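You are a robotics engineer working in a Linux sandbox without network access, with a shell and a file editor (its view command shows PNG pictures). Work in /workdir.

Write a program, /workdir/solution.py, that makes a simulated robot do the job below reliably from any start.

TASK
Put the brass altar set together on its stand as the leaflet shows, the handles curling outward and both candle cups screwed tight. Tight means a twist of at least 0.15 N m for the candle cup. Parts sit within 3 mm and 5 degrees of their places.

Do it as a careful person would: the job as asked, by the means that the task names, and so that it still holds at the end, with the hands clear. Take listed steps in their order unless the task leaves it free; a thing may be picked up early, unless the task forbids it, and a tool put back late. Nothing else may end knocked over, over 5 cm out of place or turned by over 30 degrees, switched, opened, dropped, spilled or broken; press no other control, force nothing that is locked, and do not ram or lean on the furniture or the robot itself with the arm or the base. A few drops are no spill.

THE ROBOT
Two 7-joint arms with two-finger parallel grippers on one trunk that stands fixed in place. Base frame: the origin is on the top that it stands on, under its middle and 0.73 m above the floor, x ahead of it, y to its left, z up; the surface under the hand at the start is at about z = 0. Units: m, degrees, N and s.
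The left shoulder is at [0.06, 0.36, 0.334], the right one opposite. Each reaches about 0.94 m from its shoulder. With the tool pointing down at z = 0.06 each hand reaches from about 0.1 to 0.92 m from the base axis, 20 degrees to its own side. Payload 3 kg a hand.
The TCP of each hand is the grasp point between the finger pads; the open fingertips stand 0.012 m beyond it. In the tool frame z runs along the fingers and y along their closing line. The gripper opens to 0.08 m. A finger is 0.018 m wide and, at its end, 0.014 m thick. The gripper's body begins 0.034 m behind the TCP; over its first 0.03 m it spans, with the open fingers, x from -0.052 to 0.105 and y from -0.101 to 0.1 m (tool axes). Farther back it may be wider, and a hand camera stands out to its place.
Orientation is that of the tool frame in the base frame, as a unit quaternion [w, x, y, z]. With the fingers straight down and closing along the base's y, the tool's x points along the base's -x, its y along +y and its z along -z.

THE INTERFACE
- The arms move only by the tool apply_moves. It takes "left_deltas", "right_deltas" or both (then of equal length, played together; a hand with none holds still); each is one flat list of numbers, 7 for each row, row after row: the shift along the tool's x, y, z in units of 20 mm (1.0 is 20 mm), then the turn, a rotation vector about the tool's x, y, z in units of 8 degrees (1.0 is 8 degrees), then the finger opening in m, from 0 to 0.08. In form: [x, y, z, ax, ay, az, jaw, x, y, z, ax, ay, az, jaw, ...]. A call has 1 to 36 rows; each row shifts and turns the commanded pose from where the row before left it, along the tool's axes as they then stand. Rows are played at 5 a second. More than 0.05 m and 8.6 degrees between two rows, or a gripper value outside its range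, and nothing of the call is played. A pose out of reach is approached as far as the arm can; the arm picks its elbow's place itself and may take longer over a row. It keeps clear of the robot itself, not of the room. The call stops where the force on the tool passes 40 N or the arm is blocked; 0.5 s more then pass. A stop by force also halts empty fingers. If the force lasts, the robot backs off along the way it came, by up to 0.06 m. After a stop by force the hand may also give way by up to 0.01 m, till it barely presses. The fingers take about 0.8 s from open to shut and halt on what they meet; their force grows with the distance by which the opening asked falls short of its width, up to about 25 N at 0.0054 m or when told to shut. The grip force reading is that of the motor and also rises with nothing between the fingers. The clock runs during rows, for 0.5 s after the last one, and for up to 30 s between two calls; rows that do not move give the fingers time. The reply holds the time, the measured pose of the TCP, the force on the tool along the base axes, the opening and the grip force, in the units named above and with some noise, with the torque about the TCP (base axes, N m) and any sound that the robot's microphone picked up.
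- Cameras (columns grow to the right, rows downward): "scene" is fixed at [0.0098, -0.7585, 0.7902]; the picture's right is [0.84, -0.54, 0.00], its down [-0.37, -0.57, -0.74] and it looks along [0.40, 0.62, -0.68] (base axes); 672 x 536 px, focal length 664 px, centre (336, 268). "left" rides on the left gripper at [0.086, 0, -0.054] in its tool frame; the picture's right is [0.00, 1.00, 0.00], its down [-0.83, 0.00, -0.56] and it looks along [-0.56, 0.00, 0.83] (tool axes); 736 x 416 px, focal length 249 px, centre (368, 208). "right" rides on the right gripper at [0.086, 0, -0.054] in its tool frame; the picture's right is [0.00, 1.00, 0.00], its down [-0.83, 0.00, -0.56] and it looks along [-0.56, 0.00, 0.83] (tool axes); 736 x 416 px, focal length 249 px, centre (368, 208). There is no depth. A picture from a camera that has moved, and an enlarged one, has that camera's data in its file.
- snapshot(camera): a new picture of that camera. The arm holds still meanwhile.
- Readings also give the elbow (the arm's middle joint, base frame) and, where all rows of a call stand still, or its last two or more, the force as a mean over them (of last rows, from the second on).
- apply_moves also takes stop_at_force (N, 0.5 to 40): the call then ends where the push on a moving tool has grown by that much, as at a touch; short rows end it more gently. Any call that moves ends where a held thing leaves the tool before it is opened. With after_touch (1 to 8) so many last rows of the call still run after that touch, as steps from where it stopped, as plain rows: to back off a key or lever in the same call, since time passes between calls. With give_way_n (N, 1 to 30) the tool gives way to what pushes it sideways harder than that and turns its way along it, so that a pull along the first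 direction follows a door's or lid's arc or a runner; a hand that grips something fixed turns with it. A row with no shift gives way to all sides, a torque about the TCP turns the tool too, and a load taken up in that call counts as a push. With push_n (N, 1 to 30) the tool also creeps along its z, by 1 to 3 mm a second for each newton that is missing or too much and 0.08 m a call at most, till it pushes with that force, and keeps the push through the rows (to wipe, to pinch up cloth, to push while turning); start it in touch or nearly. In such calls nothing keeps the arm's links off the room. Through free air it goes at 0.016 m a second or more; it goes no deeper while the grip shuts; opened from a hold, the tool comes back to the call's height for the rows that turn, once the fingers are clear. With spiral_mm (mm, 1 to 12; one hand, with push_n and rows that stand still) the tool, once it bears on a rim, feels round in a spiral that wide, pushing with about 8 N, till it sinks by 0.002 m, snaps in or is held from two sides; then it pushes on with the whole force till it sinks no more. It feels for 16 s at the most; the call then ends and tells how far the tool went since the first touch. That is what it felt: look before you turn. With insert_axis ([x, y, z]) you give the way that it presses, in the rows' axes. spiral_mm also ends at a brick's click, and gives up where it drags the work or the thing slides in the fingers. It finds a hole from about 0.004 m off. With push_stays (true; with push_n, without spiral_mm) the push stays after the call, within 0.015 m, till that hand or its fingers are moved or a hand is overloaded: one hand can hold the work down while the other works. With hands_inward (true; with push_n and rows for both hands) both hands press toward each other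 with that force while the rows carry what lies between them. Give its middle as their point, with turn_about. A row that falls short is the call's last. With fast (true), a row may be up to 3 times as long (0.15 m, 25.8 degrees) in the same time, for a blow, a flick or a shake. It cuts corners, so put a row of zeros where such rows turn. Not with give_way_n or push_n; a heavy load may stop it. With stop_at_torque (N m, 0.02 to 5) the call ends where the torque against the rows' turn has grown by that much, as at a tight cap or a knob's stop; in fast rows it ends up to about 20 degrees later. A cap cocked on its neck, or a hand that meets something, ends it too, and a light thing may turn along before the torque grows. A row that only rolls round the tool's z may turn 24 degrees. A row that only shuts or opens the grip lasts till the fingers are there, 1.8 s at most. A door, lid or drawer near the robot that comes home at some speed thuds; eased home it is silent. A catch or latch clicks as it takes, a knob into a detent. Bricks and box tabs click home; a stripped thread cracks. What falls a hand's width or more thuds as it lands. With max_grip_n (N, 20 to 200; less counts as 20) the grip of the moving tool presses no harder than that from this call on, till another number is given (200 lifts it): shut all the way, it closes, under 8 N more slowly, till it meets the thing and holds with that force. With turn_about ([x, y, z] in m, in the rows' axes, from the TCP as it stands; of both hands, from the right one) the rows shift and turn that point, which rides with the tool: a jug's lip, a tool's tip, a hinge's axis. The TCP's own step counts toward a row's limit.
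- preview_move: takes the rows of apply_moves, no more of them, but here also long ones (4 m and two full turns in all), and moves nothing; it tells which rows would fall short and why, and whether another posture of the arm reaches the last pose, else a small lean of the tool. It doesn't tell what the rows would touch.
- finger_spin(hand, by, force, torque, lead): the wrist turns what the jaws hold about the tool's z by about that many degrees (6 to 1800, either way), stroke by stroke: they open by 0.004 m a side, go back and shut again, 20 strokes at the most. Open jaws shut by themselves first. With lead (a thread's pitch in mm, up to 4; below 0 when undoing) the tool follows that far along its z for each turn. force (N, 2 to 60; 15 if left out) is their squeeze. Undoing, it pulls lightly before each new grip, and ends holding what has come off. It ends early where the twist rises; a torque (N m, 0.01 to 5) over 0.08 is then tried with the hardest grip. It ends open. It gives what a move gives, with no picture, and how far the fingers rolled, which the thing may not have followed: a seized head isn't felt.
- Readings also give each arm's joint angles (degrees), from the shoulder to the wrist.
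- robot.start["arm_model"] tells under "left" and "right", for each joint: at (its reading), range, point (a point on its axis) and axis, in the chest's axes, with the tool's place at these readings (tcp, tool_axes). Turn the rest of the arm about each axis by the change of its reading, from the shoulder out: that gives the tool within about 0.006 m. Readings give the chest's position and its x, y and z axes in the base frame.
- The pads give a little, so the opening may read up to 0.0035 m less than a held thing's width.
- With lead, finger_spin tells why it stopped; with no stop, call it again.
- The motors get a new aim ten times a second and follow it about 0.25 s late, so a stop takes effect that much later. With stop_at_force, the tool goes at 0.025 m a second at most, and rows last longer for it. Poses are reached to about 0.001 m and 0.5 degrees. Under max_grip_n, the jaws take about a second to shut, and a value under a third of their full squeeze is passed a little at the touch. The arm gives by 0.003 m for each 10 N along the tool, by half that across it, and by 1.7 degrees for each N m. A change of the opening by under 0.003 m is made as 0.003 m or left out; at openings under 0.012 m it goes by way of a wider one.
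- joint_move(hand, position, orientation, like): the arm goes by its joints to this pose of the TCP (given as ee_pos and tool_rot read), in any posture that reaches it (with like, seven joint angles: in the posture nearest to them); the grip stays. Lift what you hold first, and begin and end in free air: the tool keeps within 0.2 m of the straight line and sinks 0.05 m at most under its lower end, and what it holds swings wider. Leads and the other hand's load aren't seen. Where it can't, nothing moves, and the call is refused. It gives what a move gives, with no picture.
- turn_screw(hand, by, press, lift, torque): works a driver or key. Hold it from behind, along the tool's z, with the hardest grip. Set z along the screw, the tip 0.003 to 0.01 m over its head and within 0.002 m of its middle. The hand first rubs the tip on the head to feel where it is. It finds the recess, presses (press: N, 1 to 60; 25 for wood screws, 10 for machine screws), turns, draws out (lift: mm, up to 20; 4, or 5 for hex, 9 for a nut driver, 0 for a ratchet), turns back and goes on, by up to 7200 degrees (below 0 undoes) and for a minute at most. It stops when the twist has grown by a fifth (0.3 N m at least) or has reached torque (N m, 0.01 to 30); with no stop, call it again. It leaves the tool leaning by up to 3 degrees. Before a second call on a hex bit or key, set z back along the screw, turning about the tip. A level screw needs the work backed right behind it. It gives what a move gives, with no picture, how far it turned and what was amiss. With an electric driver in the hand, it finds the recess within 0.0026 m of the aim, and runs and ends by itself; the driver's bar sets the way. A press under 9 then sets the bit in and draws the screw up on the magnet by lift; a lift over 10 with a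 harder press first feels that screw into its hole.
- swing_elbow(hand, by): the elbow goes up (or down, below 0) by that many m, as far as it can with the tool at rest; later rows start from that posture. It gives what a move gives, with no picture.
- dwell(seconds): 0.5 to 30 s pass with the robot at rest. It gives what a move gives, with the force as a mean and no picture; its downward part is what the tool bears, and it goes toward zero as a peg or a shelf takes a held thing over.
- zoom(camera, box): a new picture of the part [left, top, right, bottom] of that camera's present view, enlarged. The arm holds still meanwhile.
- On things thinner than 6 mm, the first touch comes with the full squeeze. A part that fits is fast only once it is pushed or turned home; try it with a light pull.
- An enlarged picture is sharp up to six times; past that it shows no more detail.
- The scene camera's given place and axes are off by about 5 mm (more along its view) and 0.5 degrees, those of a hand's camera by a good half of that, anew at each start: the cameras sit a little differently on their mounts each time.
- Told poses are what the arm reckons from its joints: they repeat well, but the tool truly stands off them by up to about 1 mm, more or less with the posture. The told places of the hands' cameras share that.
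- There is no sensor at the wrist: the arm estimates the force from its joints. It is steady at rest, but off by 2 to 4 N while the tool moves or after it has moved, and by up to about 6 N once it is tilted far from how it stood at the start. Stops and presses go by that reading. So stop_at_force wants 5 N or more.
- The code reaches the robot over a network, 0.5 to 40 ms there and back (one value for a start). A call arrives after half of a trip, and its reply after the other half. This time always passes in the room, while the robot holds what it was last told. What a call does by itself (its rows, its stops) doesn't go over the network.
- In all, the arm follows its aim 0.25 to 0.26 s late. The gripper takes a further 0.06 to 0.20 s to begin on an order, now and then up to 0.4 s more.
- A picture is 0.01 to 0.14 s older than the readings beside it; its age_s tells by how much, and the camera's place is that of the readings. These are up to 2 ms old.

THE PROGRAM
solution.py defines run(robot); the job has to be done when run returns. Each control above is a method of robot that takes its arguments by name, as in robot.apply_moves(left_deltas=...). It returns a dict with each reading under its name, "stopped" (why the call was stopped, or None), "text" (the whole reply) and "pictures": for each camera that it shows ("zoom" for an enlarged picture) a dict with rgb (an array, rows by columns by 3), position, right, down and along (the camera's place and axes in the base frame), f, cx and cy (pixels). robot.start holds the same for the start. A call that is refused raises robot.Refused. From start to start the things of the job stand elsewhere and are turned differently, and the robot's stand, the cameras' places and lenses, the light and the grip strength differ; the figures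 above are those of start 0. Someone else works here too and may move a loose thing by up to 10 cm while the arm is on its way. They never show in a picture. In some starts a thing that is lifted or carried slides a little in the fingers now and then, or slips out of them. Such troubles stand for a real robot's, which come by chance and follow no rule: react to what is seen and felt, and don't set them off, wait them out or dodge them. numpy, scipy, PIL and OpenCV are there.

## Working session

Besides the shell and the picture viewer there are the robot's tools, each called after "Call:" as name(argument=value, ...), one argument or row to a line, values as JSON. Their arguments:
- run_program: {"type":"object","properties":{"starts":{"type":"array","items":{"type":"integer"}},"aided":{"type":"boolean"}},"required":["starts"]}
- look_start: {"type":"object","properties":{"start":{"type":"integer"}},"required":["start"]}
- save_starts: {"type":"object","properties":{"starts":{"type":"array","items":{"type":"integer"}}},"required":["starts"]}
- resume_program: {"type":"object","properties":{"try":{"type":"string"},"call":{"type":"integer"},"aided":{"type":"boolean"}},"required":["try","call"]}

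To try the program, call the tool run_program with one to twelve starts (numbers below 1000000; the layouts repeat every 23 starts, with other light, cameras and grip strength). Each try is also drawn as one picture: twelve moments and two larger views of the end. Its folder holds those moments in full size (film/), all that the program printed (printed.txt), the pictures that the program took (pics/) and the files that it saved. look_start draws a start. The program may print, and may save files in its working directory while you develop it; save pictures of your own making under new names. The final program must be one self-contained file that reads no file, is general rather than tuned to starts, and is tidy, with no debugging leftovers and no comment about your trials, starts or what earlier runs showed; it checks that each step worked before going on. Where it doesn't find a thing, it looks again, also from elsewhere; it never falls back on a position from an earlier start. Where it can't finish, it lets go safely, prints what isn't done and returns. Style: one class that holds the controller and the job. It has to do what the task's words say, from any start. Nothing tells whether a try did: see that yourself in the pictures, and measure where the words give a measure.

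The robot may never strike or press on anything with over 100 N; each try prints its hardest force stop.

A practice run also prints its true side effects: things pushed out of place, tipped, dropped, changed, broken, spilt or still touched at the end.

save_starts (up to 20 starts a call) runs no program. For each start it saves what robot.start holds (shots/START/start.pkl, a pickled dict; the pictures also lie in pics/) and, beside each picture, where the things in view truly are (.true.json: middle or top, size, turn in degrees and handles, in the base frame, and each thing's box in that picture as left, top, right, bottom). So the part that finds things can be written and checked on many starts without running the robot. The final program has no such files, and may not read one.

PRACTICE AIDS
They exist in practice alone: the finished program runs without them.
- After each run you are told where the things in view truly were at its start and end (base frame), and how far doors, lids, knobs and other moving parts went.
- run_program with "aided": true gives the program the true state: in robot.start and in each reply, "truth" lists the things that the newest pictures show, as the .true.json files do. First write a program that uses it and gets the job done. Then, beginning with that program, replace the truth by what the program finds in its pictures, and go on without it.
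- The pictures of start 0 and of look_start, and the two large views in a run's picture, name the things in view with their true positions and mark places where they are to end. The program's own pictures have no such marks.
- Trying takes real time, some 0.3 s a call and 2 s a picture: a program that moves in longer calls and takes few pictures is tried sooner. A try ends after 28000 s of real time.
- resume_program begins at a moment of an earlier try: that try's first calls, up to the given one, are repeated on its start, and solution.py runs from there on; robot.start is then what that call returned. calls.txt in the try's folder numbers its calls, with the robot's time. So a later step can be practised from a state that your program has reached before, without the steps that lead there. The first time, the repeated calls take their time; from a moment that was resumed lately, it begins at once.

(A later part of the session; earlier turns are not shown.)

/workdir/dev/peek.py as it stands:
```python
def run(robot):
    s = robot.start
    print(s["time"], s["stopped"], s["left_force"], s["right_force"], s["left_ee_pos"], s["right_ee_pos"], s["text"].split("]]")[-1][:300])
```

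Call:
run_program(
  starts=[159,160,161,162,163,164,165,166,167,168,169,170],
)

```text
start 159: the program ran to its end; ended at 1574 s after 1074 calls; force stops 0; side effects: none; picture: runs/062_start159/film.png
truly, at the start (base frame, m): brass censer middle [0.628, 0.518, 0.042], turned 111.0 degrees; censer handle middle [0.45, 0.226, 0.049], turned 90.0 degrees; censer handle middle [0.45, 0.063, 0.049], turned -90.0 degrees; censer lid middle [0.326, -0.15, 0.04], turned 167.0 degrees; candlestick stem middle [0.294, 0.353, 0.045], turned -94.0 degrees; drip pan middle [0.25, 0.439, 0.021], turned -120.0 degrees; red candle middle [0.45, 0.305, 0.05], turned -90.0 degrees; candlestick stem middle [0.482, -0.215, 0.045], turned 81.0 degrees; drip pan middle [0.459, -0.293, 0.017], turned 71.0 degrees; red candle middle [0.45, -0.015, 0.05], turned -90.0 degrees; candle cup middle [0.456, 0.603, 0.018], turned 95.0 degrees; candle cup middle [0.39, -0.147, 0.026], turned 88.0 degrees; altar set leaflet middle [0.64, 0.145, 0.133], turned -90.0 degrees; felt board middle [0.375, 0.145, 0.014], turned -90.0 degrees; rosewood stand middle [0.335, 0.145, 0.085], turned -90.0 degrees
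truly, at the end (base frame, m): brass censer middle [0.334, 0.145, 0.081], turned -90.0 degrees; censer handle middle [0.334, 0.197, 0.13], turned 90.0 degrees; censer handle middle [0.334, 0.093, 0.13], turned -90.0 degrees; censer lid middle [0.334, 0.146, 0.152], turned -163.0 degrees; candlestick stem middle [0.335, 0.267, 0.097], turned -124.0 degrees; drip pan middle [0.335, 0.267, 0.139], turned -120.0 degrees; red candle middle [0.336, 0.267, 0.201], turned -68.0 degrees; candlestick stem middle [0.335, 0.023, 0.097], turned 97.0 degrees; drip pan middle [0.335, 0.023, 0.139], turned -81.0 degrees; red candle middle [0.335, 0.023, 0.201], turned -90.0 degrees; candle cup middle [0.335, 0.267, 0.164], turned -89.0 degrees; candle cup middle [0.335, 0.023, 0.164], turned -28.0 degrees
truly, parts that move: herb spinner crank turns from 0 (shut) to 360 (open) degrees: -0 at the start, -0 to -0 on the way, -0 at the end
The handle slipped out of the fingers.
The altar set is assembled.

start 160: the program ran to its end; ended at 1151 s after 747 calls; force stops 0; side effects: none; picture: runs/062_start160/film.png
truly, at the start (base frame, m): brass censer middle [0.453, 0.255, 0.064], turned 148.0 degrees; censer handle middle [0.45, 0.077, 0.049], turned 90.0 degrees; censer handle middle [0.45, -0.087, 0.049], turned -90.0 degrees; censer lid middle [0.32, -0.412, 0.04], turned 78.0 degrees; candlestick stem middle [0.321, 0.27, 0.045], turned -14.0 degrees; drip pan middle [0.32, 0.369, 0.021], turned 25.0 degrees; red candle middle [0.45, 0.155, 0.05], turned -90.0 degrees; candlestick stem middle [0.492, -0.378, 0.045], turned -16.0 degrees; drip pan middle [0.452, -0.454, 0.011], turned -78.0 degrees; red candle middle [0.45, -0.165, 0.05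], turned -90.0 degrees; candle cup middle [0.45, 0.364, 0.026], turned -157.0 degrees; candle cup middle [0.408, -0.249, 0.026], turned -126.0 degrees; altar set leaflet middle [0.641, -0.001, 0.133], turned -90.0 degrees; felt board middle [0.375, -0.005, 0.014], turned -90.0 degrees; rosewood stand middle [0.335, -0.005, 0.085], turned -90.0 degrees
truly, at the end (base frame, m): brass censer middle [0.335, -0.005, 0.081], turned -89.0 degrees; censer handle middle [0.334, 0.047, 0.13], turned 90.0 degrees; censer handle middle [0.336, -0.058, 0.13], turned -89.0 degrees; censer lid middle [0.334, -0.004, 0.152], turned 139.0 degrees; candlestick stem middle [0.336, 0.117, 0.097], turned -7.0 degrees; drip pan middle [0.335, 0.118, 0.139], turned 86.0 degrees; red candle middle [0.335, 0.117, 0.201], turned -105.0 degrees; candlestick stem middle [0.334, -0.127, 0.097], turned -29.0 degrees; drip pan middle [0.335, -0.127, 0.139], turned -108.0 degrees; red candle middle [0.335, -0.127, 0.201], turned -90.0 degrees; candle cup middle [0.335, 0.117, 0.164], turned -9.0 degrees; candle cup middle [0.335, -0.127, 0.164], turned -43.0 degrees
truly, parts that move: herb spinner crank turns from 0 (shut) to 360 (open) degrees: -0 at the start, -0 to -0 on the way, -0 at the end
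The altar set is assembled.

start 161: the program ran to its end; ended at 1471 s after 1006 calls; force stops 0; side effects: none; picture: runs/062_start161/film.png
truly, at the start (base frame, m): brass censer middle [0.631, 0.329, 0.042], turned 97.0 degrees; censer handle middle [0.45, 0.077, 0.049], turned 90.0 degrees; censer handle middle [0.45, -0.086, 0.049], turned -90.0 degrees; censer lid middle [0.284, -0.397, 0.04], turned 67.0 degrees; candlestick stem middle [0.295, 0.49, 0.015], turned 175.0 degrees; drip pan middle [0.255, 0.259, 0.021], turned 28.0 degrees; red candle middle [0.45, 0.155, 0.05], turned -90.0 degrees; candlestick stem middle [0.464, -0.512, 0.015], turned 0.0 degrees; drip pan middle [0.423, -0.371, 0.021], turned -177.0 degrees; red candle middle [0.45, -0.165, 0.05], turned -90.0 degrees; candle cup middle [0.399, 0.235, 0.026], turned 43.0 degrees; candle cup middle [0.503, -0.286, 0.026], turned 39.0 degrees; altar set leaflet middle [0.64, -0.005, 0.133], turned -90.0 degrees; felt board middle [0.375, -0.005, 0.014], turned -90.0 degrees; rosewood stand middle [0.335, -0.005, 0.085], turned -90.0 degrees
truly, at the end (base frame, m): brass censer middle [0.335, -0.004, 0.081], turned -90.0 degrees; censer handle middle [0.336, 0.048, 0.13], turned 90.0 degrees; censer handle middle [0.334, -0.057, 0.13], turned -90.0 degrees; censer lid middle [0.335, -0.004, 0.152], turned 121.0 degrees; candlestick stem middle [0.336, 0.117, 0.097], turned -105.0 degrees; drip pan middle [0.335, 0.118, 0.139], turned -15.0 degrees; red candle middle [0.335, 0.117, 0.201], turned -105.0 degrees; candlestick stem middle [0.335, -0.126, 0.097], turned -158.0 degrees; drip pan middle [0.334, -0.126, 0.139], turned -140.0 degrees; red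 candle middle [0.335, -0.127, 0.201], turned -90.0 degrees; candle cup middle [0.335, 0.117, 0.164], turned 44.0 degrees; candle cup middle [0.335, -0.127, 0.164], turned -39.0 degrees
truly, parts that move: herb spinner crank turns from 0 (shut) to 360 (open) degrees: -0 at the start, -0 to -0 on the way, -0 at the end
The lid slipped out of the fingers.
The altar set is assembled.

start 162: the program ran to its end; ended at 1181 s after 766 calls; force stops 1, the hardest at 40 N; side effects: none; picture: runs/062_start162/film.png
truly, at the start (base frame, m): brass censer middle [0.618, 0.36, 0.042], turned -113.0 degrees; censer handle middle [0.45, 0.177, 0.049], turned 90.0 degrees; censer handle middle [0.45, 0.013, 0.049], turned -90.0 degrees; censer lid middle [0.31, -0.148, 0.04], turned -54.0 degrees; candlestick stem middle [0.343, 0.299, 0.045], turned 64.0 degrees; drip pan middle [0.291, 0.387, 0.021], turned -136.0 degrees; red candle middle [0.45, 0.255, 0.05], turned -90.0 degrees; candlestick stem middle [0.41, -0.393, 0.015], turned -1.0 degrees; drip pan middle [0.383, -0.24, 0.021], turned -104.0 degrees; red candle middle [0.45, -0.065, 0.05], turned -90.0 degrees; candle cup middle [0.419, 0.4, 0.026], turned 4.0 degrees; candle cup middle [0.438, -0.364, 0.014], turned -152.0 degrees; altar set leaflet middle [0.643, 0.083, 0.133], turned -90.0 degrees; rosewood stand middle [0.335, 0.095, 0.085], turned -90.0 degrees; felt board middle [0.375, 0.095, 0.014], turned -90.0 degrees
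truly, at the end (base frame, m): brass censer middle [0.335, 0.094, 0.081], turned -90.0 degrees; censer handle middle [0.334, 0.147, 0.13], turned 91.0 degrees; censer handle middle [0.335, 0.042, 0.13], turned -90.0 degrees; censer lid middle [0.334, 0.094, 0.152], turned -39.0 degrees; candlestick stem middle [0.335, 0.217, 0.097], turned 82.0 degrees; drip pan middle [0.336, 0.218, 0.139], turned -107.0 degrees; red candle middle [0.336, 0.217, 0.201], turned -75.0 degrees; candlestick stem middle [0.336, -0.027, 0.097], turned -97.0 degrees; drip pan middle [0.335, -0.027, 0.139], turned -105.0 degrees; red candle middle [0.336, -0.027, 0.201], turned -75.0 degrees; candle cup middle [0.336, 0.217, 0.164], turned 45.0 degrees; candle cup middle [0.335, -0.027, 0.164], turned 101.0 degrees
The altar set is assembled.

start 163: the program ran to its end; ended at 1069 s after 695 calls; force stops 0; side effects: none; picture: runs/062_start163/film.png
truly, at the start (base frame, m): brass censer middle [0.47, 0.395, 0.064], turned -90.0 degrees; censer handle middle [0.45, 0.077, 0.049], turned 90.0 degrees; censer handle middle [0.45, -0.087, 0.049], turned -90.0 degrees; censer lid middle [0.324, -0.409, 0.04], turned 94.0 degrees; candlestick stem middle [0.297, 0.39, 0.045], turned 129.0 degrees; drip pan middle [0.25, 0.284, 0.021], turned 105.0 degrees; red candle middle [0.45, 0.155, 0.05], turned -90.0 degrees; candlestick stem middle [0.483, -0.232, 0.045], turned -15.0 degrees; drip pan middle [0.407, -0.402, 0.021], turned 98.0 degrees; red candle middle [0.45, -0.165, 0.05], turned -90.0 degrees; candle cup middle [0.387, 0.412, 0.026], turned -170.0 degrees; candle cup middle [0.39, -0.254, 0.026], turned 43.0 degrees; altar set leaflet middle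 [0.64, -0.005, 0.133], turned -90.0 degrees; felt board middle [0.375, -0.005, 0.014], turned -90.0 degrees; rosewood stand middle [0.335, -0.005, 0.085], turned -90.0 degrees
truly, at the end (base frame, m): brass censer middle [0.334, -0.005, 0.081], turned -90.0 degrees; censer handle middle [0.334, 0.048, 0.13], turned 90.0 degrees; censer handle middle [0.334, -0.057, 0.13], turned -89.0 degrees; censer lid middle [0.333, -0.004, 0.152], turned 154.0 degrees; candlestick stem middle [0.334, 0.117, 0.097], turned 159.0 degrees; drip pan middle [0.335, 0.117, 0.139], turned 61.0 degrees; red candle middle [0.335, 0.117, 0.201], turned -105.0 degrees; candlestick stem middle [0.334, -0.128, 0.097], turned -15.0 degrees; drip pan middle [0.335, -0.127, 0.139], turned 143.0 degrees; red candle middle [0.335, -0.127, 0.201], turned -90.0 degrees; candle cup middle [0.335, 0.117, 0.164], turned -49.0 degrees; candle cup middle [0.335, -0.127, 0.164], turned -25.0 degrees; lime middle [0.23, 0.68, 0.111], turned -80.0 degrees; kumquat middle [0.31, 0.68, 0.105], turned -93.0 degrees; sponge middle [0.25, 0.77, 0.106]
truly, parts that move: herb spinner crank turns from 0 (shut) to 360 (open) degrees: -0 at the start, -0 to -0 on the way, -0 at the end
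The altar set is assembled.

start 164: the program ran to its end; ended at 1183 s after 777 calls; force stops 1, the hardest at 40 N; side effects: none; picture: runs/062_start164/film.png
truly, at the start (base frame, m): brass censer middle [0.374, 0.522, 0.064], turned -158.0 degrees; censer handle middle [0.4, 0.227, 0.049], turned 90.0 degrees; censer handle middle [0.4, 0.063, 0.049], turned -90.0 degrees; censer lid middle [0.219, -0.101, 0.04], turned 70.0 degrees; candlestick stem middle [0.216, 0.373, 0.045], turned -78.0 degrees; drip pan middle [0.242, 0.509, 0.021], turned -84.0 degrees; red candle middle [0.4, 0.305, 0.05], turned -90.0 degrees; candlestick stem middle [0.403, -0.251, 0.045], turned 43.0 degrees; drip pan middle [0.426, -0.13, 0.021], turned -80.0 degrees; red candle middle [0.4, -0.015, 0.05], turned -90.0 degrees; candle cup middle [0.344, 0.4, 0.026], turned -49.0 degrees; candle cup middle [0.454, -0.191, 0.026], turned -24.0 degrees; altar set leaflet middle [0.592, 0.128, 0.133], turned -90.0 degrees; felt board middle [0.325, 0.145, 0.014], turned -90.0 degrees; rosewood stand middle [0.285, 0.145, 0.085], turned -90.0 degrees
truly, at the end (base frame, m): brass censer middle [0.285, 0.145, 0.081], turned -91.0 degrees; censer handle middle [0.287, 0.197, 0.13], turned 89.0 degrees; censer handle middle [0.284, 0.092, 0.13], turned -91.0 degrees; censer lid middle [0.284, 0.144, 0.152], turned 68.0 degrees; candlestick stem middle [0.285, 0.267, 0.097], turned -79.0 degrees; drip pan middle [0.286, 0.267, 0.139], turned -104.0 degrees; red candle middle [0.285, 0.267, 0.201], turned -97.0 degrees; candlestick stem middle [0.285, 0.024, 0.097], turned -157.0 degrees; drip pan middle [0.284, 0.023, 0.139], turned -54.0 degrees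; red candle middle [0.285, 0.023, 0.201], turned -87.0 degrees; candle cup middle [0.285, 0.267, 0.164], turned -1.0 degrees; candle cup middle [0.285, 0.023, 0.164], turned -88.0 degrees
truly, parts that move: herb spinner crank turns from 0 (shut) to 360 (open) degrees: -0 at the start, -0 to -0 on the way, -0 at the end
The candle slipped out of the fingers.
The altar set is assembled.

start 165: the program ran to its end; ended at 1053 s after 697 calls; force stops 0; side effects: none; picture: runs/062_start165/film.png
truly, at the start (base frame, m): brass censer middle [0.475, 0.351, 0.064], turned 122.0 degrees; censer handle middle [0.45, 0.076, 0.049], turned 90.0 degrees; censer handle middle [0.45, -0.087, 0.049], turned -90.0 degrees; censer lid middle [0.327, -0.373, 0.04], turned -134.0 degrees; candlestick stem middle [0.234, -0.011, 0.045], turned -174.0 degrees; drip pan middle [0.325, 0.382, 0.021], turned -176.0 degrees; red candle middle [0.45, 0.155, 0.05], turned -90.0 degrees; candlestick stem middle [0.506, -0.353, 0.045], turned -87.0 degrees; drip pan middle [0.432, -0.387, 0.021], turned -96.0 degrees; red candle middle [0.45, -0.165, 0.05], turned -90.0 degrees; candle cup middle [0.379, 0.254, 0.026], turned -109.0 degrees; candle cup middle [0.396, -0.229, 0.026], turned 61.0 degrees; altar set leaflet middle [0.64, -0.005, 0.133], turned -90.0 degrees; rosewood stand middle [0.335, -0.005, 0.085], turned -90.0 degrees; felt board middle [0.375, -0.005, 0.014], turned -90.0 degrees
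truly, at the end (base frame, m): brass censer middle [0.335, -0.004, 0.081], turned -90.0 degrees; censer handle middle [0.335, 0.048, 0.13], turned 90.0 degrees; censer handle middle [0.335, -0.057, 0.13], turned -91.0 degrees; censer lid middle [0.335, -0.004, 0.152], turned -75.0 degrees; candlestick stem middle [0.335, 0.118, 0.097], turned -174.0 degrees; drip pan middle [0.335, 0.117, 0.139], turned -116.0 degrees; red candle middle [0.336, 0.117, 0.201], turned -105.0 degrees; candlestick stem middle [0.335, -0.127, 0.097], turned -95.0 degrees; drip pan middle [0.335, -0.127, 0.139], turned -52.0 degrees; red candle middle [0.335, -0.127, 0.201], turned -90.0 degrees; candle cup middle [0.335, 0.117, 0.164], turned 3.0 degrees; candle cup middle [0.335, -0.127, 0.164], turned -28.0 degrees; herb spinner crank middle [0.503, 0.735, 0.248], turned to -0.0 degrees (shut 0.0, open 360.0); lime middle [0.23, 0.68, 0.111], turned -80.0 degrees; kumquat middle [0.31, 0.68, 0.105], turned -93.0 degrees; sponge middle [0.25, 0.77, 0.106]
truly, parts that move: herb spinner crank turns from 0 (shut) to 360 (open) degrees: -0 at the start, -0 to -0 on the way, -0 at the end
The altar set is assembled.

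start 166: the program ran to its end; ended at 1216 s after 780 calls; force stops 0; side effects: none; picture: runs/062_start166/film.png
truly, at the start (base frame, m): brass censer middle [0.672, 0.337, 0.042], turned 70.0 degrees; censer handle middle [0.45, 0.127, 0.049], turned 90.0 degrees; censer handle middle [0.45, -0.037, 0.049], turned -90.0 degrees; censer lid middle [0.343, -0.175, 0.04], turned -24.0 degrees; candlestick stem middle [0.349, 0.293, 0.045], turned -136.0 degrees; drip pan middle [0.285, 0.423, 0.021], turned -140.0 degrees; red candle middle [0.45, 0.205, 0.05], turned -90.0 degrees; candlestick stem middle [0.483, -0.184, 0.045], turned 123.0 degrees; drip pan middle [0.403, -0.314, 0.021], turned 123.0 degrees; red candle middle [0.45, -0.115, 0.05], turned -90.0 degrees; candle cup middle [0.464, 0.458, 0.026], turned 68.0 degrees; candle cup middle [0.484, -0.346, 0.026], turned -85.0 degrees; altar set leaflet middle [0.64, 0.045, 0.133], turned -90.0 degrees; felt board middle [0.375, 0.045, 0.014], turned -90.0 degrees; rosewood stand middle [0.335, 0.045, 0.085], turned -90.0 degrees
truly, at the end (base frame, m): brass censer middle [0.334, 0.045, 0.081], turned -91.0 degrees; censer handle middle [0.335, 0.097, 0.13], turned 89.0 degrees; censer handle middle [0.334, -0.007, 0.13], turned -91.0 degrees; censer lid middle [0.333, 0.045, 0.152], turned 1.0 degrees; candlestick stem middle [0.334, 0.167, 0.097], turned -105.0 degrees; drip pan middle [0.336, 0.167, 0.139], turned -126.0 degrees; red candle middle [0.335, 0.168, 0.201], turned -105.0 degrees; candlestick stem middle [0.333, -0.077, 0.097], turned 122.0 degrees; drip pan middle [0.334, -0.076, 0.139], turned 134.0 degrees; red candle middle [0.334, -0.077,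 0.201], turned -90.0 degrees; candle cup middle [0.335, 0.167, 0.164], turned -45.0 degrees; candle cup middle [0.334, -0.077, 0.164], turned 7.0 degrees
The altar set is assembled.

start 167: the program ran to its end; ended at 1364 s after 847 calls; force stops 0; side effects: none; picture: runs/062_start167/film.png
truly, at the start (base frame, m): brass censer middle [0.473, 0.27, 0.064], turned -90.0 degrees; censer handle middle [0.45, 0.076, 0.049], turned 90.0 degrees; censer handle middle [0.45, -0.087, 0.049], turned -90.0 degrees; censer lid middle [0.327, -0.407, 0.04], turned -41.0 degrees; candlestick stem middle [0.241, -0.106, 0.045], turned -76.0 degrees; drip pan middle [0.321, 0.37, 0.021], turned 39.0 degrees; red candle middle [0.45, 0.155, 0.05], turned -90.0 degrees; candlestick stem middle [0.481, -0.429, 0.045], turned 40.0 degrees; drip pan middle [0.501, -0.337, 0.022], turned -23.0 degrees; red candle middle [0.45, -0.165, 0.05], turned -90.0 degrees; candle cup middle [0.399, 0.258, 0.026], turned -32.0 degrees; candle cup middle [0.511, -0.266, 0.026], turned -80.0 degrees; altar set leaflet middle [0.64, -0.005, 0.133], turned -90.0 degrees
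truly, at the end (base frame, m): brass censer middle [0.334, -0.005, 0.081], turned -90.0 degrees; censer handle middle [0.334, 0.048, 0.13], turned 90.0 degrees; censer handle middle [0.334, -0.057, 0.13], turned -90.0 degrees; censer lid middle [0.333, -0.004, 0.152], turned 20.0 degrees; candlestick stem middle [0.336, 0.117, 0.097], turned -55.0 degrees; drip pan middle [0.335, 0.117, 0.139], turned 100.0 degrees; red candle middle [0.335, 0.117, 0.201], turned -105.0 degrees; candlestick stem middle [0.335, -0.127, 0.097], turned 49.0 degrees; drip pan middle [0.334, -0.127, 0.139], turned -46.0 degrees; red candle middle [0.334, -0.127, 0.201], turned -91.0 degrees; candle cup middle [0.335, 0.117, 0.164], turned 33.0 degrees; candle cup middle [0.334, -0.127, 0.164], turned -8.0 degrees; herb spinner crank middle [0.503, 0.735, 0.248], turned to -0.0 degrees (shut 0.0, open 360.0); lime middle [0.23, 0.68, 0.111], turned -80.0 degrees; kumquat middle [0.31, 0.68, 0.105], turned -93.0 degrees; sponge middle [0.25, 0.77, 0.106]
truly, parts that move: herb spinner crank turns from 0 (shut) to 360 (open) degrees: -0 at the start, -0 to -0 on the way, -0 at the end
The altar set is assembled.

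start 168: the program ran to its end; ended at 1100 s after 700 calls; force stops 0; side effects: none; picture: runs/062_start168/film.png
truly, at the start (base frame, m): brass censer middle [0.44, 0.338, 0.064], turned 93.0 degrees; censer handle middle [0.45, 0.176, 0.049], turned 90.0 degrees; censer handle middle [0.45, 0.013, 0.049], turned -90.0 degrees; censer lid middle [0.279, -0.126, 0.04], turned -147.0 degrees; candlestick stem middle [0.233, 0.382, 0.045], turned -73.0 degrees; drip pan middle [0.326, 0.481, 0.021], turned -13.0 degrees; red candle middle [0.45, 0.255, 0.05], turned -90.0 degrees; candlestick stem middle [0.623, -0.152, 0.015], turned 86.0 degrees; drip pan middle [0.505, -0.294, 0.022], turned 22.0 degrees; red candle middle [0.45, -0.065, 0.05], turned -90.0 degrees; candle cup middle [0.432, 0.478, 0.026], turned 7.0 degrees; candle cup middle [0.432, -0.199, 0.026], turned -11.0 degrees; altar set leaflet middle [0.643, 0.09, 0.133], turned -91.0 degrees; rosewood stand middle [0.335, 0.095, 0.085], turned -90.0 degrees; felt board middle [0.375, 0.095, 0.014], turned -90.0 degrees
truly, at the end (base frame, m): brass censer middle [0.335, 0.095, 0.081], turned -90.0 degrees; censer handle middle [0.335, 0.147, 0.13], turned 91.0 degrees; censer handle middle [0.335, 0.042, 0.13], turned -90.0 degrees; censer lid middle [0.334, 0.094, 0.152], turned -131.0 degrees; candlestick stem middle [0.335, 0.217, 0.097], turned -36.0 degrees; drip pan middle [0.335, 0.217, 0.139], turned -103.0 degrees; red candle middle [0.335, 0.217, 0.201], turned -75.0 degrees; candlestick stem middle [0.335, -0.026, 0.097], turned -172.0 degrees; drip pan middle [0.334, -0.027, 0.139], turned 46.0 degrees; red candle middle [0.334, -0.027, 0.201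], turned -75.0 degrees; candle cup middle [0.335, 0.217, 0.164], turned 15.0 degrees; candle cup middle [0.335, -0.027, 0.164], turned -77.0 degrees
truly, parts that move: herb spinner crank turns from 0 (shut) to 360 (open) degrees: -0 at the start, -0 to -0 on the way, -0 at the end
The altar set is assembled.

start 169: the program ran to its end; ended at 1662 s after 1097 calls; force stops 0; side effects: none; picture: runs/062_start169/film.png
truly, at the start (base frame, m): brass censer middle [0.369, 0.686, 0.042], turned 140.0 degrees; censer handle middle [0.4, 0.226, 0.049], turned 90.0 degrees; censer handle middle [0.4, 0.063, 0.049], turned -90.0 degrees; candlestick stem middle [0.188, 0.461, 0.045], turned 78.0 degrees; drip pan middle [0.222, 0.376, 0.021], turned -89.0 degrees; red candle middle [0.4, 0.305, 0.05], turned -90.0 degrees; candlestick stem middle [0.317, -0.157, 0.045], turned -141.0 degrees; drip pan middle [0.455, -0.226, 0.022], turned 54.0 degrees; red candle middle [0.4, -0.015, 0.05], turned -90.0 degrees; candle cup middle [0.415, 0.521, 0.026], turned -85.0 degrees; candle cup middle [0.365, -0.256, 0.026], turned 18.0 degrees; altar set leaflet middle [0.593, 0.115, 0.133], turned -90.0 degrees; felt board middle [0.325, 0.145, 0.014], turned -90.0 degrees; rosewood stand middle [0.285, 0.145, 0.085], turned -90.0 degrees
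truly, at the end (base frame, m): brass censer middle [0.285, 0.145, 0.081], turned -90.0 degrees; censer handle middle [0.285, 0.197, 0.13], turned 90.0 degrees; censer handle middle [0.285, 0.092, 0.13], turned -90.0 degrees; censer lid middle [0.284, 0.145, 0.152], turned 156.0 degrees; candlestick stem middle [0.286, 0.266, 0.097], turned 52.0 degrees; drip pan middle [0.286, 0.266, 0.139], turned -90.0 degrees; red candle middle [0.286, 0.267, 0.201], turned -98.0 degrees; candlestick stem middle [0.284, 0.022, 0.097], turned -148.0 degrees; drip pan middle [0.285, 0.023, 0.139], turned 24.0 degrees; red candle middle [0.285, 0.023, 0.201], turned -75.0 degrees; candle cup middle [0.285, 0.267, 0.164], turned 78.0 degrees; candle cup middle [0.284, 0.023, 0.164], turned -90.0 degrees
truly, parts that move: herb spinner crank turns from 0 (shut) to 360 (open) degrees: -0 at the start, -0 to -0 on the way, -0 at the end
The altar set is assembled.

start 170: the program ran to its end; ended at 1252 s after 838 calls; force stops 0; side effects: none; picture: runs/062_start170/film.png
truly, at the start (base frame, m): brass censer middle [0.473, 0.27, 0.064], turned -90.0 degrees; censer handle middle [0.45, 0.076, 0.049], turned 90.0 degrees; censer handle middle [0.45, -0.087, 0.049], turned -90.0 degrees; censer lid middle [0.353, -0.391, 0.04], turned -97.0 degrees; candlestick stem middle [0.33, 0.215, 0.045], turned -90.0 degrees; drip pan middle [0.279, 0.289, 0.021], turned -35.0 degrees; red candle middle [0.45, 0.155, 0.05], turned -90.0 degrees; candlestick stem middle [0.357, -0.298, 0.045], turned -30.0 degrees; drip pan middle [0.476, -0.231, 0.021], turned 171.0 degrees; red candle middle [0.45, -0.165, 0.05], turned -90.0 degrees; candle cup middle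 [0.419, 0.386, 0.026], turned 58.0 degrees; candle cup middle [0.44, -0.384, 0.026], turned -124.0 degrees; altar set leaflet middle [0.64, -0.005, 0.133], turned -90.0 degrees; felt board middle [0.375, -0.005, 0.014], turned -90.0 degrees; rosewood stand middle [0.335, -0.005, 0.085], turned -90.0 degrees
truly, at the end (base frame, m): brass censer middle [0.334, -0.006, 0.081], turned -90.0 degrees; censer handle middle [0.334, 0.047, 0.13], turned 90.0 degrees; censer handle middle [0.334, -0.058, 0.13], turned -90.0 degrees; censer lid middle [0.334, -0.005, 0.152], turned -33.0 degrees; candlestick stem middle [0.335, 0.118, 0.097], turned -82.0 degrees; drip pan middle [0.335, 0.118, 0.139], turned -81.0 degrees; red candle middle [0.334, 0.117, 0.201], turned -105.0 degrees; candlestick stem middle [0.335, -0.127, 0.097], turned -52.0 degrees; drip pan middle [0.335, -0.127, 0.139], turned 156.0 degrees; red candle middle [0.335, -0.126, 0.201], turned -90.0 degrees; candle cup middle [0.335, 0.117, 0.164], turned -9.0 degrees; candle cup middle [0.335, -0.127, 0.164], turned 1.0 degrees
truly, parts that move: herb spinner crank turns from 0 (shut) to 360 (open) degrees: -0 at the start, -0 to -0 on the way, -0 at the end
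The censer slipped out of the fingers.
The censer slipped out of the fingers.
The altar set is assembled.
```

```bash
cd /workdir && cmp solution.py final_v5.py && cmp solution.py runs/062_start170/solution.py && echo "solution.py = v5 = tested"
for s in 162 164; do echo == $s; awk '{c=substr($4,1,1); if($4=="snapshot")c="S"; if($4=="finger_spin")c="[F" $1 " " int($2-p) "s]"; printf "%s", c; if(NR%100==0) printf "\n(%d,%ds) ", $1,$2; p=$2} END{print ""}' runs/062_start$s/calls.txt; done
```

```text
solution.py = v5 = tested
== 162
aajjjSjjSjjjjSjjSjjSzjjSzjjjjSzjjSSjjSzjjjSjSjSjjjSjjjjjSzjjSzjjjSzjSzjjSSjjSjSjSjjjSjjjjjzjjzjjjzjj
(100,168s) jjjjzjjjjzjjzSjjjjajjjazSaaaaaaaaaaaaaajjzjjjzjjjzSajjjjjjazSaaaaaaaaSjjjjjjjSaaaajjjjzjjzjjzjjzjjzS
(200,312s) ajjazSaaaaaaaazjjjjSaaaaaazjjzjjzjjzSjjajjjjazSaaaaaaaazjSaaaaaaazjjzjzjjzjjzjjzjjzSajjazSaaaaaaaazj
(300,430s) zaaaaaaazjzjzjjzjzjjzjjzSjjajjjazSaaaaaaaazjjjjzaaaaaazjzjzjjzjzjjjzjjjjjzSjjjajjjjazSaaaaaaaazjjzaa
(400,550s) aaaaazjjjjzjzjjzjjzjjzjjjjjzSajjjjazSaaaaaaaazjjjzaaaaaaazjjjjjzjjjzjjjjjzSajjjjazSaaaaaaaazjjzaaaaa
(500,678s) aazjjjzjjjjzjjjzSajjazSaaaaaaaazjjjzaaaaaaazjjzjjzjzSajazSaaaaaaaazjjjjzaaaaaazjjjajjjjazSaaaa[F595 50s][F596 43s]aajj
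(600,895s) zjjzjjzjjzjjjjzSajjjjazSaaaaaaaazjjjSaaaaaazjjzjzjjzajazSaaaa[F662 50s][F663 36s]aajjjzjzjjjjzjjzjjzSajjjazSaaaaaaaazj
(700,1101s) jzaaaaaaazjjzjjzjjzSajjjjazSaaaaaaaazjjzaaaaaaazzjjjjzjzjjzzzzzjjj
== 164
aajjjjjSjjSjjjjSjjSjjSzjSzjjSzjjSSjjSzjjjSjSjjSjjSjjjjjjSzjSzjjjSzjjjSSjjjjSzjjSjSjjSjjSjzjjzjjzjjjj
(100,149s) jjzjjjjjjzSajjjjazSaaaaaaaazjjjjzaaaaaazjzjzjjjjzSjjajjjjazSaaaaaaaazjSaaaaaaazjjzjzjjzjjzjjzjjzSajj
(200,270s) azSaaaaaaaazjzaaaaaaazjzjzjjzjzjjzjjzSajjjazSaaaaaaaazjjjjzaaaaaazjjzjzjjzjjjjjzjjzjjjjjzSajjjjazSaa
(300,391s) aaaaaazjjzaaaaaaazjjjjjzjjjzjjzSajjazSaaaaaaaazjjjzaaaaaaazjjzjjzjjzjjjzjjzjjjjjjjzSajjjjjazSaaaaaaa
(400,528s) azjjjzaaaaaaazjjjjzjjzjjzSjjjjajjazSaaaaaaaazjjzaaaaaaazjjjjjjzjjjzjjjjzSajjazSaaaaaaaazjjjjzaaaaaaz
(500,656s) jjjajjjazSaaaa[F515 54s][F516 45s]aajjjzjjjjzjjzjjzjjzSjjajjjjazSaaaaaaaazjjjjjSaaaaaazjjjjajjjazSaaaa[F585 1s]aajjjzjzajjjazS
(600,883s) aaaa[F605 50s][F606 36s]aajjjzjjjzjjjjjzjzjjjjjzSjjajjjjjazSaaaaaaaazjjjzaaaaaaazjjzjjzjjzSajazSaaaaaaaaSjjjzjzjjzjjSj
(700,1094s) SjjjSjjSjSjjSjSjjzjjzjjzjjzjjzjjzSajazSaaaaaaaazjjjzaaaaaaazzzjzjjjzjjzzzzjjj
```

View /workdir/runs/062_start164/film.png

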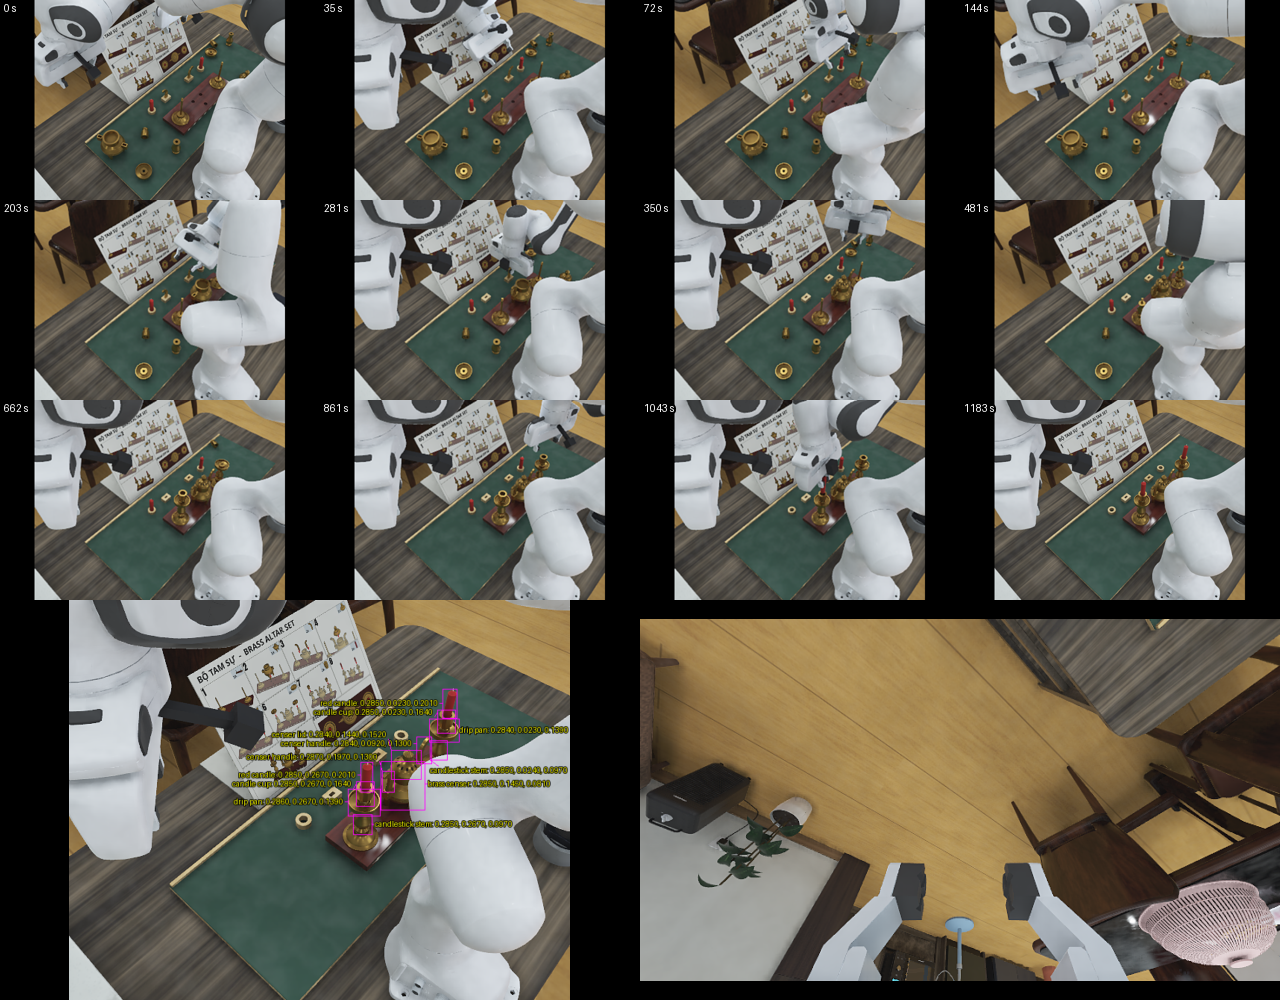

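```bash
cd /workdir && cp dev/peek.py solution.py
```

```text
(no output)
```

Call:
resume_program(
  try="runs/062_start164",
  call=585,
)

```text
start 164: the program ran to its end; ended at 868 s after 0 calls; force stops 1, the hardest at 40 N; side effects: altar cup1 is still touched; picture: runs/063_start164/film.png
truly, at the start (base frame, m): brass censer middle [0.374, 0.522, 0.064], turned -158.0 degrees; censer handle middle [0.4, 0.227, 0.049], turned 90.0 degrees; censer handle middle [0.4, 0.063, 0.049], turned -90.0 degrees; censer lid middle [0.219, -0.101, 0.04], turned 70.0 degrees; candlestick stem middle [0.216, 0.373, 0.045], turned -78.0 degrees; drip pan middle [0.242, 0.509, 0.021], turned -84.0 degrees; red candle middle [0.4, 0.305, 0.05], turned -90.0 degrees; candlestick stem middle [0.403, -0.251, 0.045], turned 43.0 degrees; drip pan middle [0.426, -0.13, 0.021], turned -80.0 degrees; red candle middle [0.4, -0.015, 0.05], turned -90.0 degrees; candle cup middle [0.344, 0.4, 0.026], turned -49.0 degrees; candle cup middle [0.454, -0.191, 0.026], turned -24.0 degrees; altar set leaflet middle [0.592, 0.128, 0.133], turned -90.0 degrees; felt board middle [0.325, 0.145, 0.014], turned -90.0 degrees; rosewood stand middle [0.285, 0.145, 0.085], turned -90.0 degrees
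truly, at the end (base frame, m): brass censer middle [0.285, 0.145, 0.081], turned -91.0 degrees; censer handle middle [0.287, 0.197, 0.13], turned 89.0 degrees; censer handle middle [0.284, 0.092, 0.13], turned -91.0 degrees; censer lid middle [0.284, 0.144, 0.152], turned 68.0 degrees; candlestick stem middle [0.285, 0.267, 0.097], turned -79.0 degrees; drip pan middle [0.286, 0.267, 0.139], turned -104.0 degrees; red candle middle [0.4, 0.305, 0.05], turned -90.0 degrees; candlestick stem middle [0.285, 0.024, 0.097], turned -157.0 degrees; drip pan middle [0.284, 0.023, 0.139], turned -54.0 degrees; red candle middle [0.4, -0.015, 0.05], turned -90.0 degrees; candle cup middle [0.285, 0.267, 0.164], turned -1.0 degrees; candle cup middle [0.285, 0.023, 0.168], turned -77.0 degrees; rosewood stand middle [0.285, 0.145, 0.085], turned -90.0 degrees; felt board middle [0.325, 0.145, 0.014], turned -90.0 degrees; altar set leaflet middle [0.592, 0.128, 0.133], turned -90.0 degrees
868.3 the force on the tool passed its limit at 40 N (the readings are from after the stop); the commanded pose is now the measured one [-0.2, -1.1, -0.9] [-0.1, -1.6, -0.8] [0.2703, 0.6197, 0.4999] [0.2854, 0.0225, 0.1807] 
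stops so far: 1, the hardest at 40 N
stopped: the force on the tool passed its limit at 40 N (the readings are from after the stop); the commanded pose is now the measured one
fingers rolled: 0.0
strokes: 0
```

Call:
resume_program(
  try="runs/062_start162",
  call=594,
)

```text
start 162: the program ran to its end; ended at 795 s after 0 calls; force stops 1, the hardest at 40 N; side effects: none; picture: runs/064_start162/film.png
truly, at the start (base frame, m): brass censer middle [0.618, 0.36, 0.042], turned -113.0 degrees; censer handle middle [0.45, 0.177, 0.049], turned 90.0 degrees; censer handle middle [0.45, 0.013, 0.049], turned -90.0 degrees; censer lid middle [0.31, -0.148, 0.04], turned -54.0 degrees; candlestick stem middle [0.343, 0.299, 0.045], turned 64.0 degrees; drip pan middle [0.291, 0.387, 0.021], turned -136.0 degrees; red candle middle [0.45, 0.255, 0.05], turned -90.0 degrees; candlestick stem middle [0.41, -0.393, 0.015], turned -1.0 degrees; drip pan middle [0.383, -0.24, 0.021], turned -104.0 degrees; red candle middle [0.45, -0.065, 0.05], turned -90.0 degrees; candle cup middle [0.419, 0.4, 0.026], turned 4.0 degrees; candle cup middle [0.438, -0.364, 0.014], turned -152.0 degrees; altar set leaflet middle [0.643, 0.083, 0.133], turned -90.0 degrees; rosewood stand middle [0.335, 0.095, 0.085], turned -90.0 degrees; felt board middle [0.375, 0.095, 0.014], turned -90.0 degrees
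truly, at the end (base frame, m): brass censer middle [0.335, 0.094, 0.081], turned -90.0 degrees; censer handle middle [0.334, 0.147, 0.13], turned 91.0 degrees; censer handle middle [0.335, 0.042, 0.13], turned -90.0 degrees; censer lid middle [0.335, 0.094, 0.152], turned -39.0 degrees; candlestick stem middle [0.334, 0.217, 0.097], turned 82.0 degrees; drip pan middle [0.336, 0.218, 0.139], turned -106.0 degrees; red candle middle [0.45, 0.255, 0.05], turned -90.0 degrees; red candle middle [0.45, -0.065, 0.05], turned -90.0 degrees; candle cup middle [0.335, 0.217, 0.168], turned 59.0 degrees; rosewood stand middle [0.335, 0.095, 0.085], turned -90.0 degrees; felt board middle [0.375, 0.095, 0.014], turned -90.0 degrees; altar set leaflet middle [0.643, 0.083, 0.133], turned -90.0 degrees
795.5 None [1.1, 0.6, 2.2] [-1.0, -1.7, -1.2] [0.2701, 0.6203, 0.5001] [0.3361, 0.2175, 0.1806] 
stops so far: 1, the hardest at 40 N
```

```bash
cd /workdir && cp final_v5.py solution.py
```

```text
(no output)
```

```bash
cd /workdir && cp dev/peek.py solution.py; sed -n '122,142p' runs/062_start162/calls.txt | awk '{printf "%s:%s(%.1f) ", $1, substr($4,1,1), $2-p; p=$2}'
```

```text
122:j(206.2) 123:a(1.4) 124:z(0.1) 125:s(0.0) 126:a(1.4) 127:a(2.1) 128:a(1.3) 129:a(1.1) 130:a(0.9) 131:a(0.9) 132:a(0.9) 133:a(0.8) 134:a(0.7) 135:a(0.9) 136:a(1.0) 137:a(0.9) 138:a(1.1) 139:a(1.8) 140:j(1.4) 141:j(1.2) 142:z(0.1) 
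```

Call:
resume_program(
  try="runs/062_start162",
  call=227,
)

```text
start 162: the program ran to its end; ended at 344 s after 0 calls; force stops 1, the hardest at 40 N; side effects: none; picture: runs/065_start162/film.png
truly, at the start (base frame, m): brass censer middle [0.618, 0.36, 0.042], turned -113.0 degrees; censer handle middle [0.45, 0.177, 0.049], turned 90.0 degrees; censer handle middle [0.45, 0.013, 0.049], turned -90.0 degrees; censer lid middle [0.31, -0.148, 0.04], turned -54.0 degrees; candlestick stem middle [0.343, 0.299, 0.045], turned 64.0 degrees; drip pan middle [0.291, 0.387, 0.021], turned -136.0 degrees; red candle middle [0.45, 0.255, 0.05], turned -90.0 degrees; candlestick stem middle [0.41, -0.393, 0.015], turned -1.0 degrees; drip pan middle [0.383, -0.24, 0.021], turned -104.0 degrees; red candle middle [0.45, -0.065, 0.05], turned -90.0 degrees; candle cup middle [0.419, 0.4, 0.026], turned 4.0 degrees; candle cup middle [0.438, -0.364, 0.014], turned -152.0 degrees; altar set leaflet middle [0.643, 0.083, 0.133], turned -90.0 degrees; rosewood stand middle [0.335, 0.095, 0.085], turned -90.0 degrees; felt board middle [0.375, 0.095, 0.014], turned -90.0 degrees
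truly, at the end (base frame, m): brass censer middle [0.334, 0.095, 0.081], turned -90.0 degrees; censer handle middle [0.45, 0.177, 0.049], turned 90.0 degrees; censer handle middle [0.45, 0.013, 0.049], turned -90.0 degrees; censer lid middle [0.31, -0.148, 0.04], turned -54.0 degrees; drip pan middle [0.291, 0.387, 0.021], turned -136.0 degrees; red candle middle [0.45, 0.255, 0.05], turned -90.0 degrees; candlestick stem middle [0.41, -0.393, 0.015], turned -1.0 degrees; drip pan middle [0.383, -0.24, 0.021], turned -104.0 degrees; red candle middle [0.45, -0.065, 0.05], turned -90.0 degrees; candle cup middle [0.42, 0.403, 0.026], turned 69.0 degrees; candle cup middle [0.438, -0.364, 0.014], turned -152.0 degrees; rosewood stand middle [0.335, 0.095, 0.085], turned -90.0 degrees; felt board middle [0.375, 0.095, 0.014], turned -90.0 degrees; altar set leaflet middle [0.643, 0.083, 0.133], turned -90.0 degrees
343.9 None [0.1, 2.9, 2.4] [-0.1, -0.6, -2.4] [0.3438, 0.0861, 0.1921] [0.2708, -0.6201, 0.4996] 2.34 times; it has an f, cx and cy of its own
```

```bash
cd /workdir && cp final_v5.py solution.py
```

```text
(no output)
```

```bash
cd /workdir && cp dev/peek.py solution.py; sed -n '158,227p' runs/062_start162/calls.txt | awk '{printf "%s:%s(%.1f) ", $1, substr($4,1,1), $2-p; p=$2}'
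```

```text
158:j(255.7) 159:a(1.1) 160:z(0.1) 161:s(0.0) 162:a(1.0) 163:a(2.1) 164:a(1.2) 165:a(1.1) 166:a(1.1) 167:a(1.4) 168:a(1.5) 169:a(1.5) 170:s(0.0) 171:j(2.1) 172:j(1.5) 173:j(1.5) 174:j(1.5) 175:j(2.3) 176:j(1.3) 177:j(1.4) 178:s(0.0) 179:a(2.6) 180:a(1.2) 181:a(0.9) 182:a(1.7) 183:j(1.3) 184:j(2.0) 185:j(2.0) 186:j(2.0) 187:z(0.1) 188:j(1.6) 189:j(1.4) 190:z(0.1) 191:j(2.4) 192:j(2.2) 193:z(0.1) 194:j(5.3) 195:j(2.6) 196:z(0.0) 197:j(1.8) 198:j(1.5) 199:z(0.0) 200:s(0.2) 201:a(2.2) 202:j(2.7) 203:j(2.6) 204:a(1.0) 205:z(0.0) 206:s(0.1) 207:a(1.0) 208:a(2.0) 209:a(1.2) 210:a(1.1) 211:a(1.0) 212:a(0.9) 213:a(1.3) 214:a(1.6) 215:z(0.0) 216:j(1.2) 217:j(1.7) 218:j(1.6) 219:j(1.0) 220:s(0.0) 221:a(1.0) 222:a(0.8) 223:a(0.7) 224:a(2.0) 225:a(1.0) 226:a(1.7) 227:z(0.1) 
```

Call:
resume_program(
  try="runs/062_start162",
  call=166,
)

```text
start 162: the program ran to its end; ended at 263 s after 0 calls; force stops 0; side effects: none; picture: runs/066_start162/film.png
truly, at the start (base frame, m): brass censer middle [0.618, 0.36, 0.042], turned -113.0 degrees; censer handle middle [0.45, 0.177, 0.049], turned 90.0 degrees; censer handle middle [0.45, 0.013, 0.049], turned -90.0 degrees; censer lid middle [0.31, -0.148, 0.04], turned -54.0 degrees; candlestick stem middle [0.343, 0.299, 0.045], turned 64.0 degrees; drip pan middle [0.291, 0.387, 0.021], turned -136.0 degrees; red candle middle [0.45, 0.255, 0.05], turned -90.0 degrees; candlestick stem middle [0.41, -0.393, 0.015], turned -1.0 degrees; drip pan middle [0.383, -0.24, 0.021], turned -104.0 degrees; red candle middle [0.45, -0.065, 0.05], turned -90.0 degrees; candle cup middle [0.419, 0.4, 0.026], turned 4.0 degrees; candle cup middle [0.438, -0.364, 0.014], turned -152.0 degrees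; altar set leaflet middle [0.643, 0.083, 0.133], turned -90.0 degrees; rosewood stand middle [0.335, 0.095, 0.085], turned -90.0 degrees; felt board middle [0.375, 0.095, 0.014], turned -90.0 degrees
truly, at the end (base frame, m): brass censer middle [0.639, 0.384, 0.042], turned -68.0 degrees; censer handle middle [0.45, 0.177, 0.049], turned 90.0 degrees; censer handle middle [0.45, 0.013, 0.049], turned -90.0 degrees; censer lid middle [0.31, -0.148, 0.04], turned -54.0 degrees; candlestick stem middle [0.343, 0.299, 0.045], turned 64.0 degrees; drip pan middle [0.291, 0.387, 0.021], turned -136.0 degrees; red candle middle [0.45, 0.255, 0.05], turned -90.0 degrees; candlestick stem middle [0.41, -0.393, 0.015], turned -1.0 degrees; drip pan middle [0.383, -0.24, 0.021], turned -104.0 degrees; red candle middle [0.45, -0.065, 0.05], turned -90.0 degrees; candle cup middle [0.419, 0.4, 0.026], turned 4.0 degrees; candle cup middle [0.438, -0.364, 0.014], turned -152.0 degrees; altar set leaflet middle [0.643, 0.083, 0.133], turned -90.0 degrees; felt board middle [0.375, 0.095, 0.014], turned -90.0 degrees
263.4 None [-0.8, -0.1, 2.0] [-0.2, -0.2, -2.2] [0.6777, 0.3931, 0.031] [0.2707, -0.6202, 0.5]
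```

```bash
cd /workdir && cp final_v5.py solution.py
```

```text
(no output)
```

```bash
cd /workdir && cp dev/peek.py solution.py
```

```text
(no output)
```

Call:
resume_program(
  try="runs/062_start162",
  call=167,
)

```text
start 162: the program ran to its end; ended at 265 s after 0 calls; force stops 0; side effects: altar censer is still touched; picture: runs/067_start162/film.png
truly, at the start (base frame, m): brass censer middle [0.618, 0.36, 0.042], turned -113.0 degrees; censer handle middle [0.45, 0.177, 0.049], turned 90.0 degrees; censer handle middle [0.45, 0.013, 0.049], turned -90.0 degrees; censer lid middle [0.31, -0.148, 0.04], turned -54.0 degrees; candlestick stem middle [0.343, 0.299, 0.045], turned 64.0 degrees; drip pan middle [0.291, 0.387, 0.021], turned -136.0 degrees; red candle middle [0.45, 0.255, 0.05], turned -90.0 degrees; candlestick stem middle [0.41, -0.393, 0.015], turned -1.0 degrees; drip pan middle [0.383, -0.24, 0.021], turned -104.0 degrees; red candle middle [0.45, -0.065, 0.05], turned -90.0 degrees; candle cup middle [0.419, 0.4, 0.026], turned 4.0 degrees; candle cup middle [0.438, -0.364, 0.014], turned -152.0 degrees; altar set leaflet middle [0.643, 0.083, 0.133], turned -90.0 degrees; rosewood stand middle [0.335, 0.095, 0.085], turned -90.0 degrees; felt board middle [0.375, 0.095, 0.014], turned -90.0 degrees
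truly, at the end (base frame, m): brass censer middle [0.639, 0.384, 0.042], turned -68.0 degrees; censer handle middle [0.45, 0.177, 0.049], turned 90.0 degrees; censer handle middle [0.45, 0.013, 0.049], turned -90.0 degrees; censer lid middle [0.31, -0.148, 0.04], turned -54.0 degrees; candlestick stem middle [0.343, 0.299, 0.045], turned 64.0 degrees; drip pan middle [0.291, 0.387, 0.021], turned -136.0 degrees; red candle middle [0.45, 0.255, 0.05], turned -90.0 degrees; candlestick stem middle [0.41, -0.393, 0.015], turned -1.0 degrees; drip pan middle [0.383, -0.24, 0.021], turned -104.0 degrees; red candle middle [0.45, -0.065, 0.05], turned -90.0 degrees; candle cup middle [0.419, 0.4, 0.026], turned 4.0 degrees; candle cup middle [0.438, -0.364, 0.014], turned -152.0 degrees; altar set leaflet middle [0.643, 0.083, 0.133], turned -90.0 degrees; felt board middle [0.375, 0.095, 0.014], turned -90.0 degrees
264.8 None [0.6, 0.7, 1.7] [-0.2, -0.3, -2.1] [0.6778, 0.3934, 0.0309] [0.2708, -0.6202, 0.5]
```

```bash
cd /workdir && cp final_v5.py solution.py
```

```text
(no output)
```

```bash
cd /workdir && cp dev/peek.py solution.py
```

```text
(no output)
```

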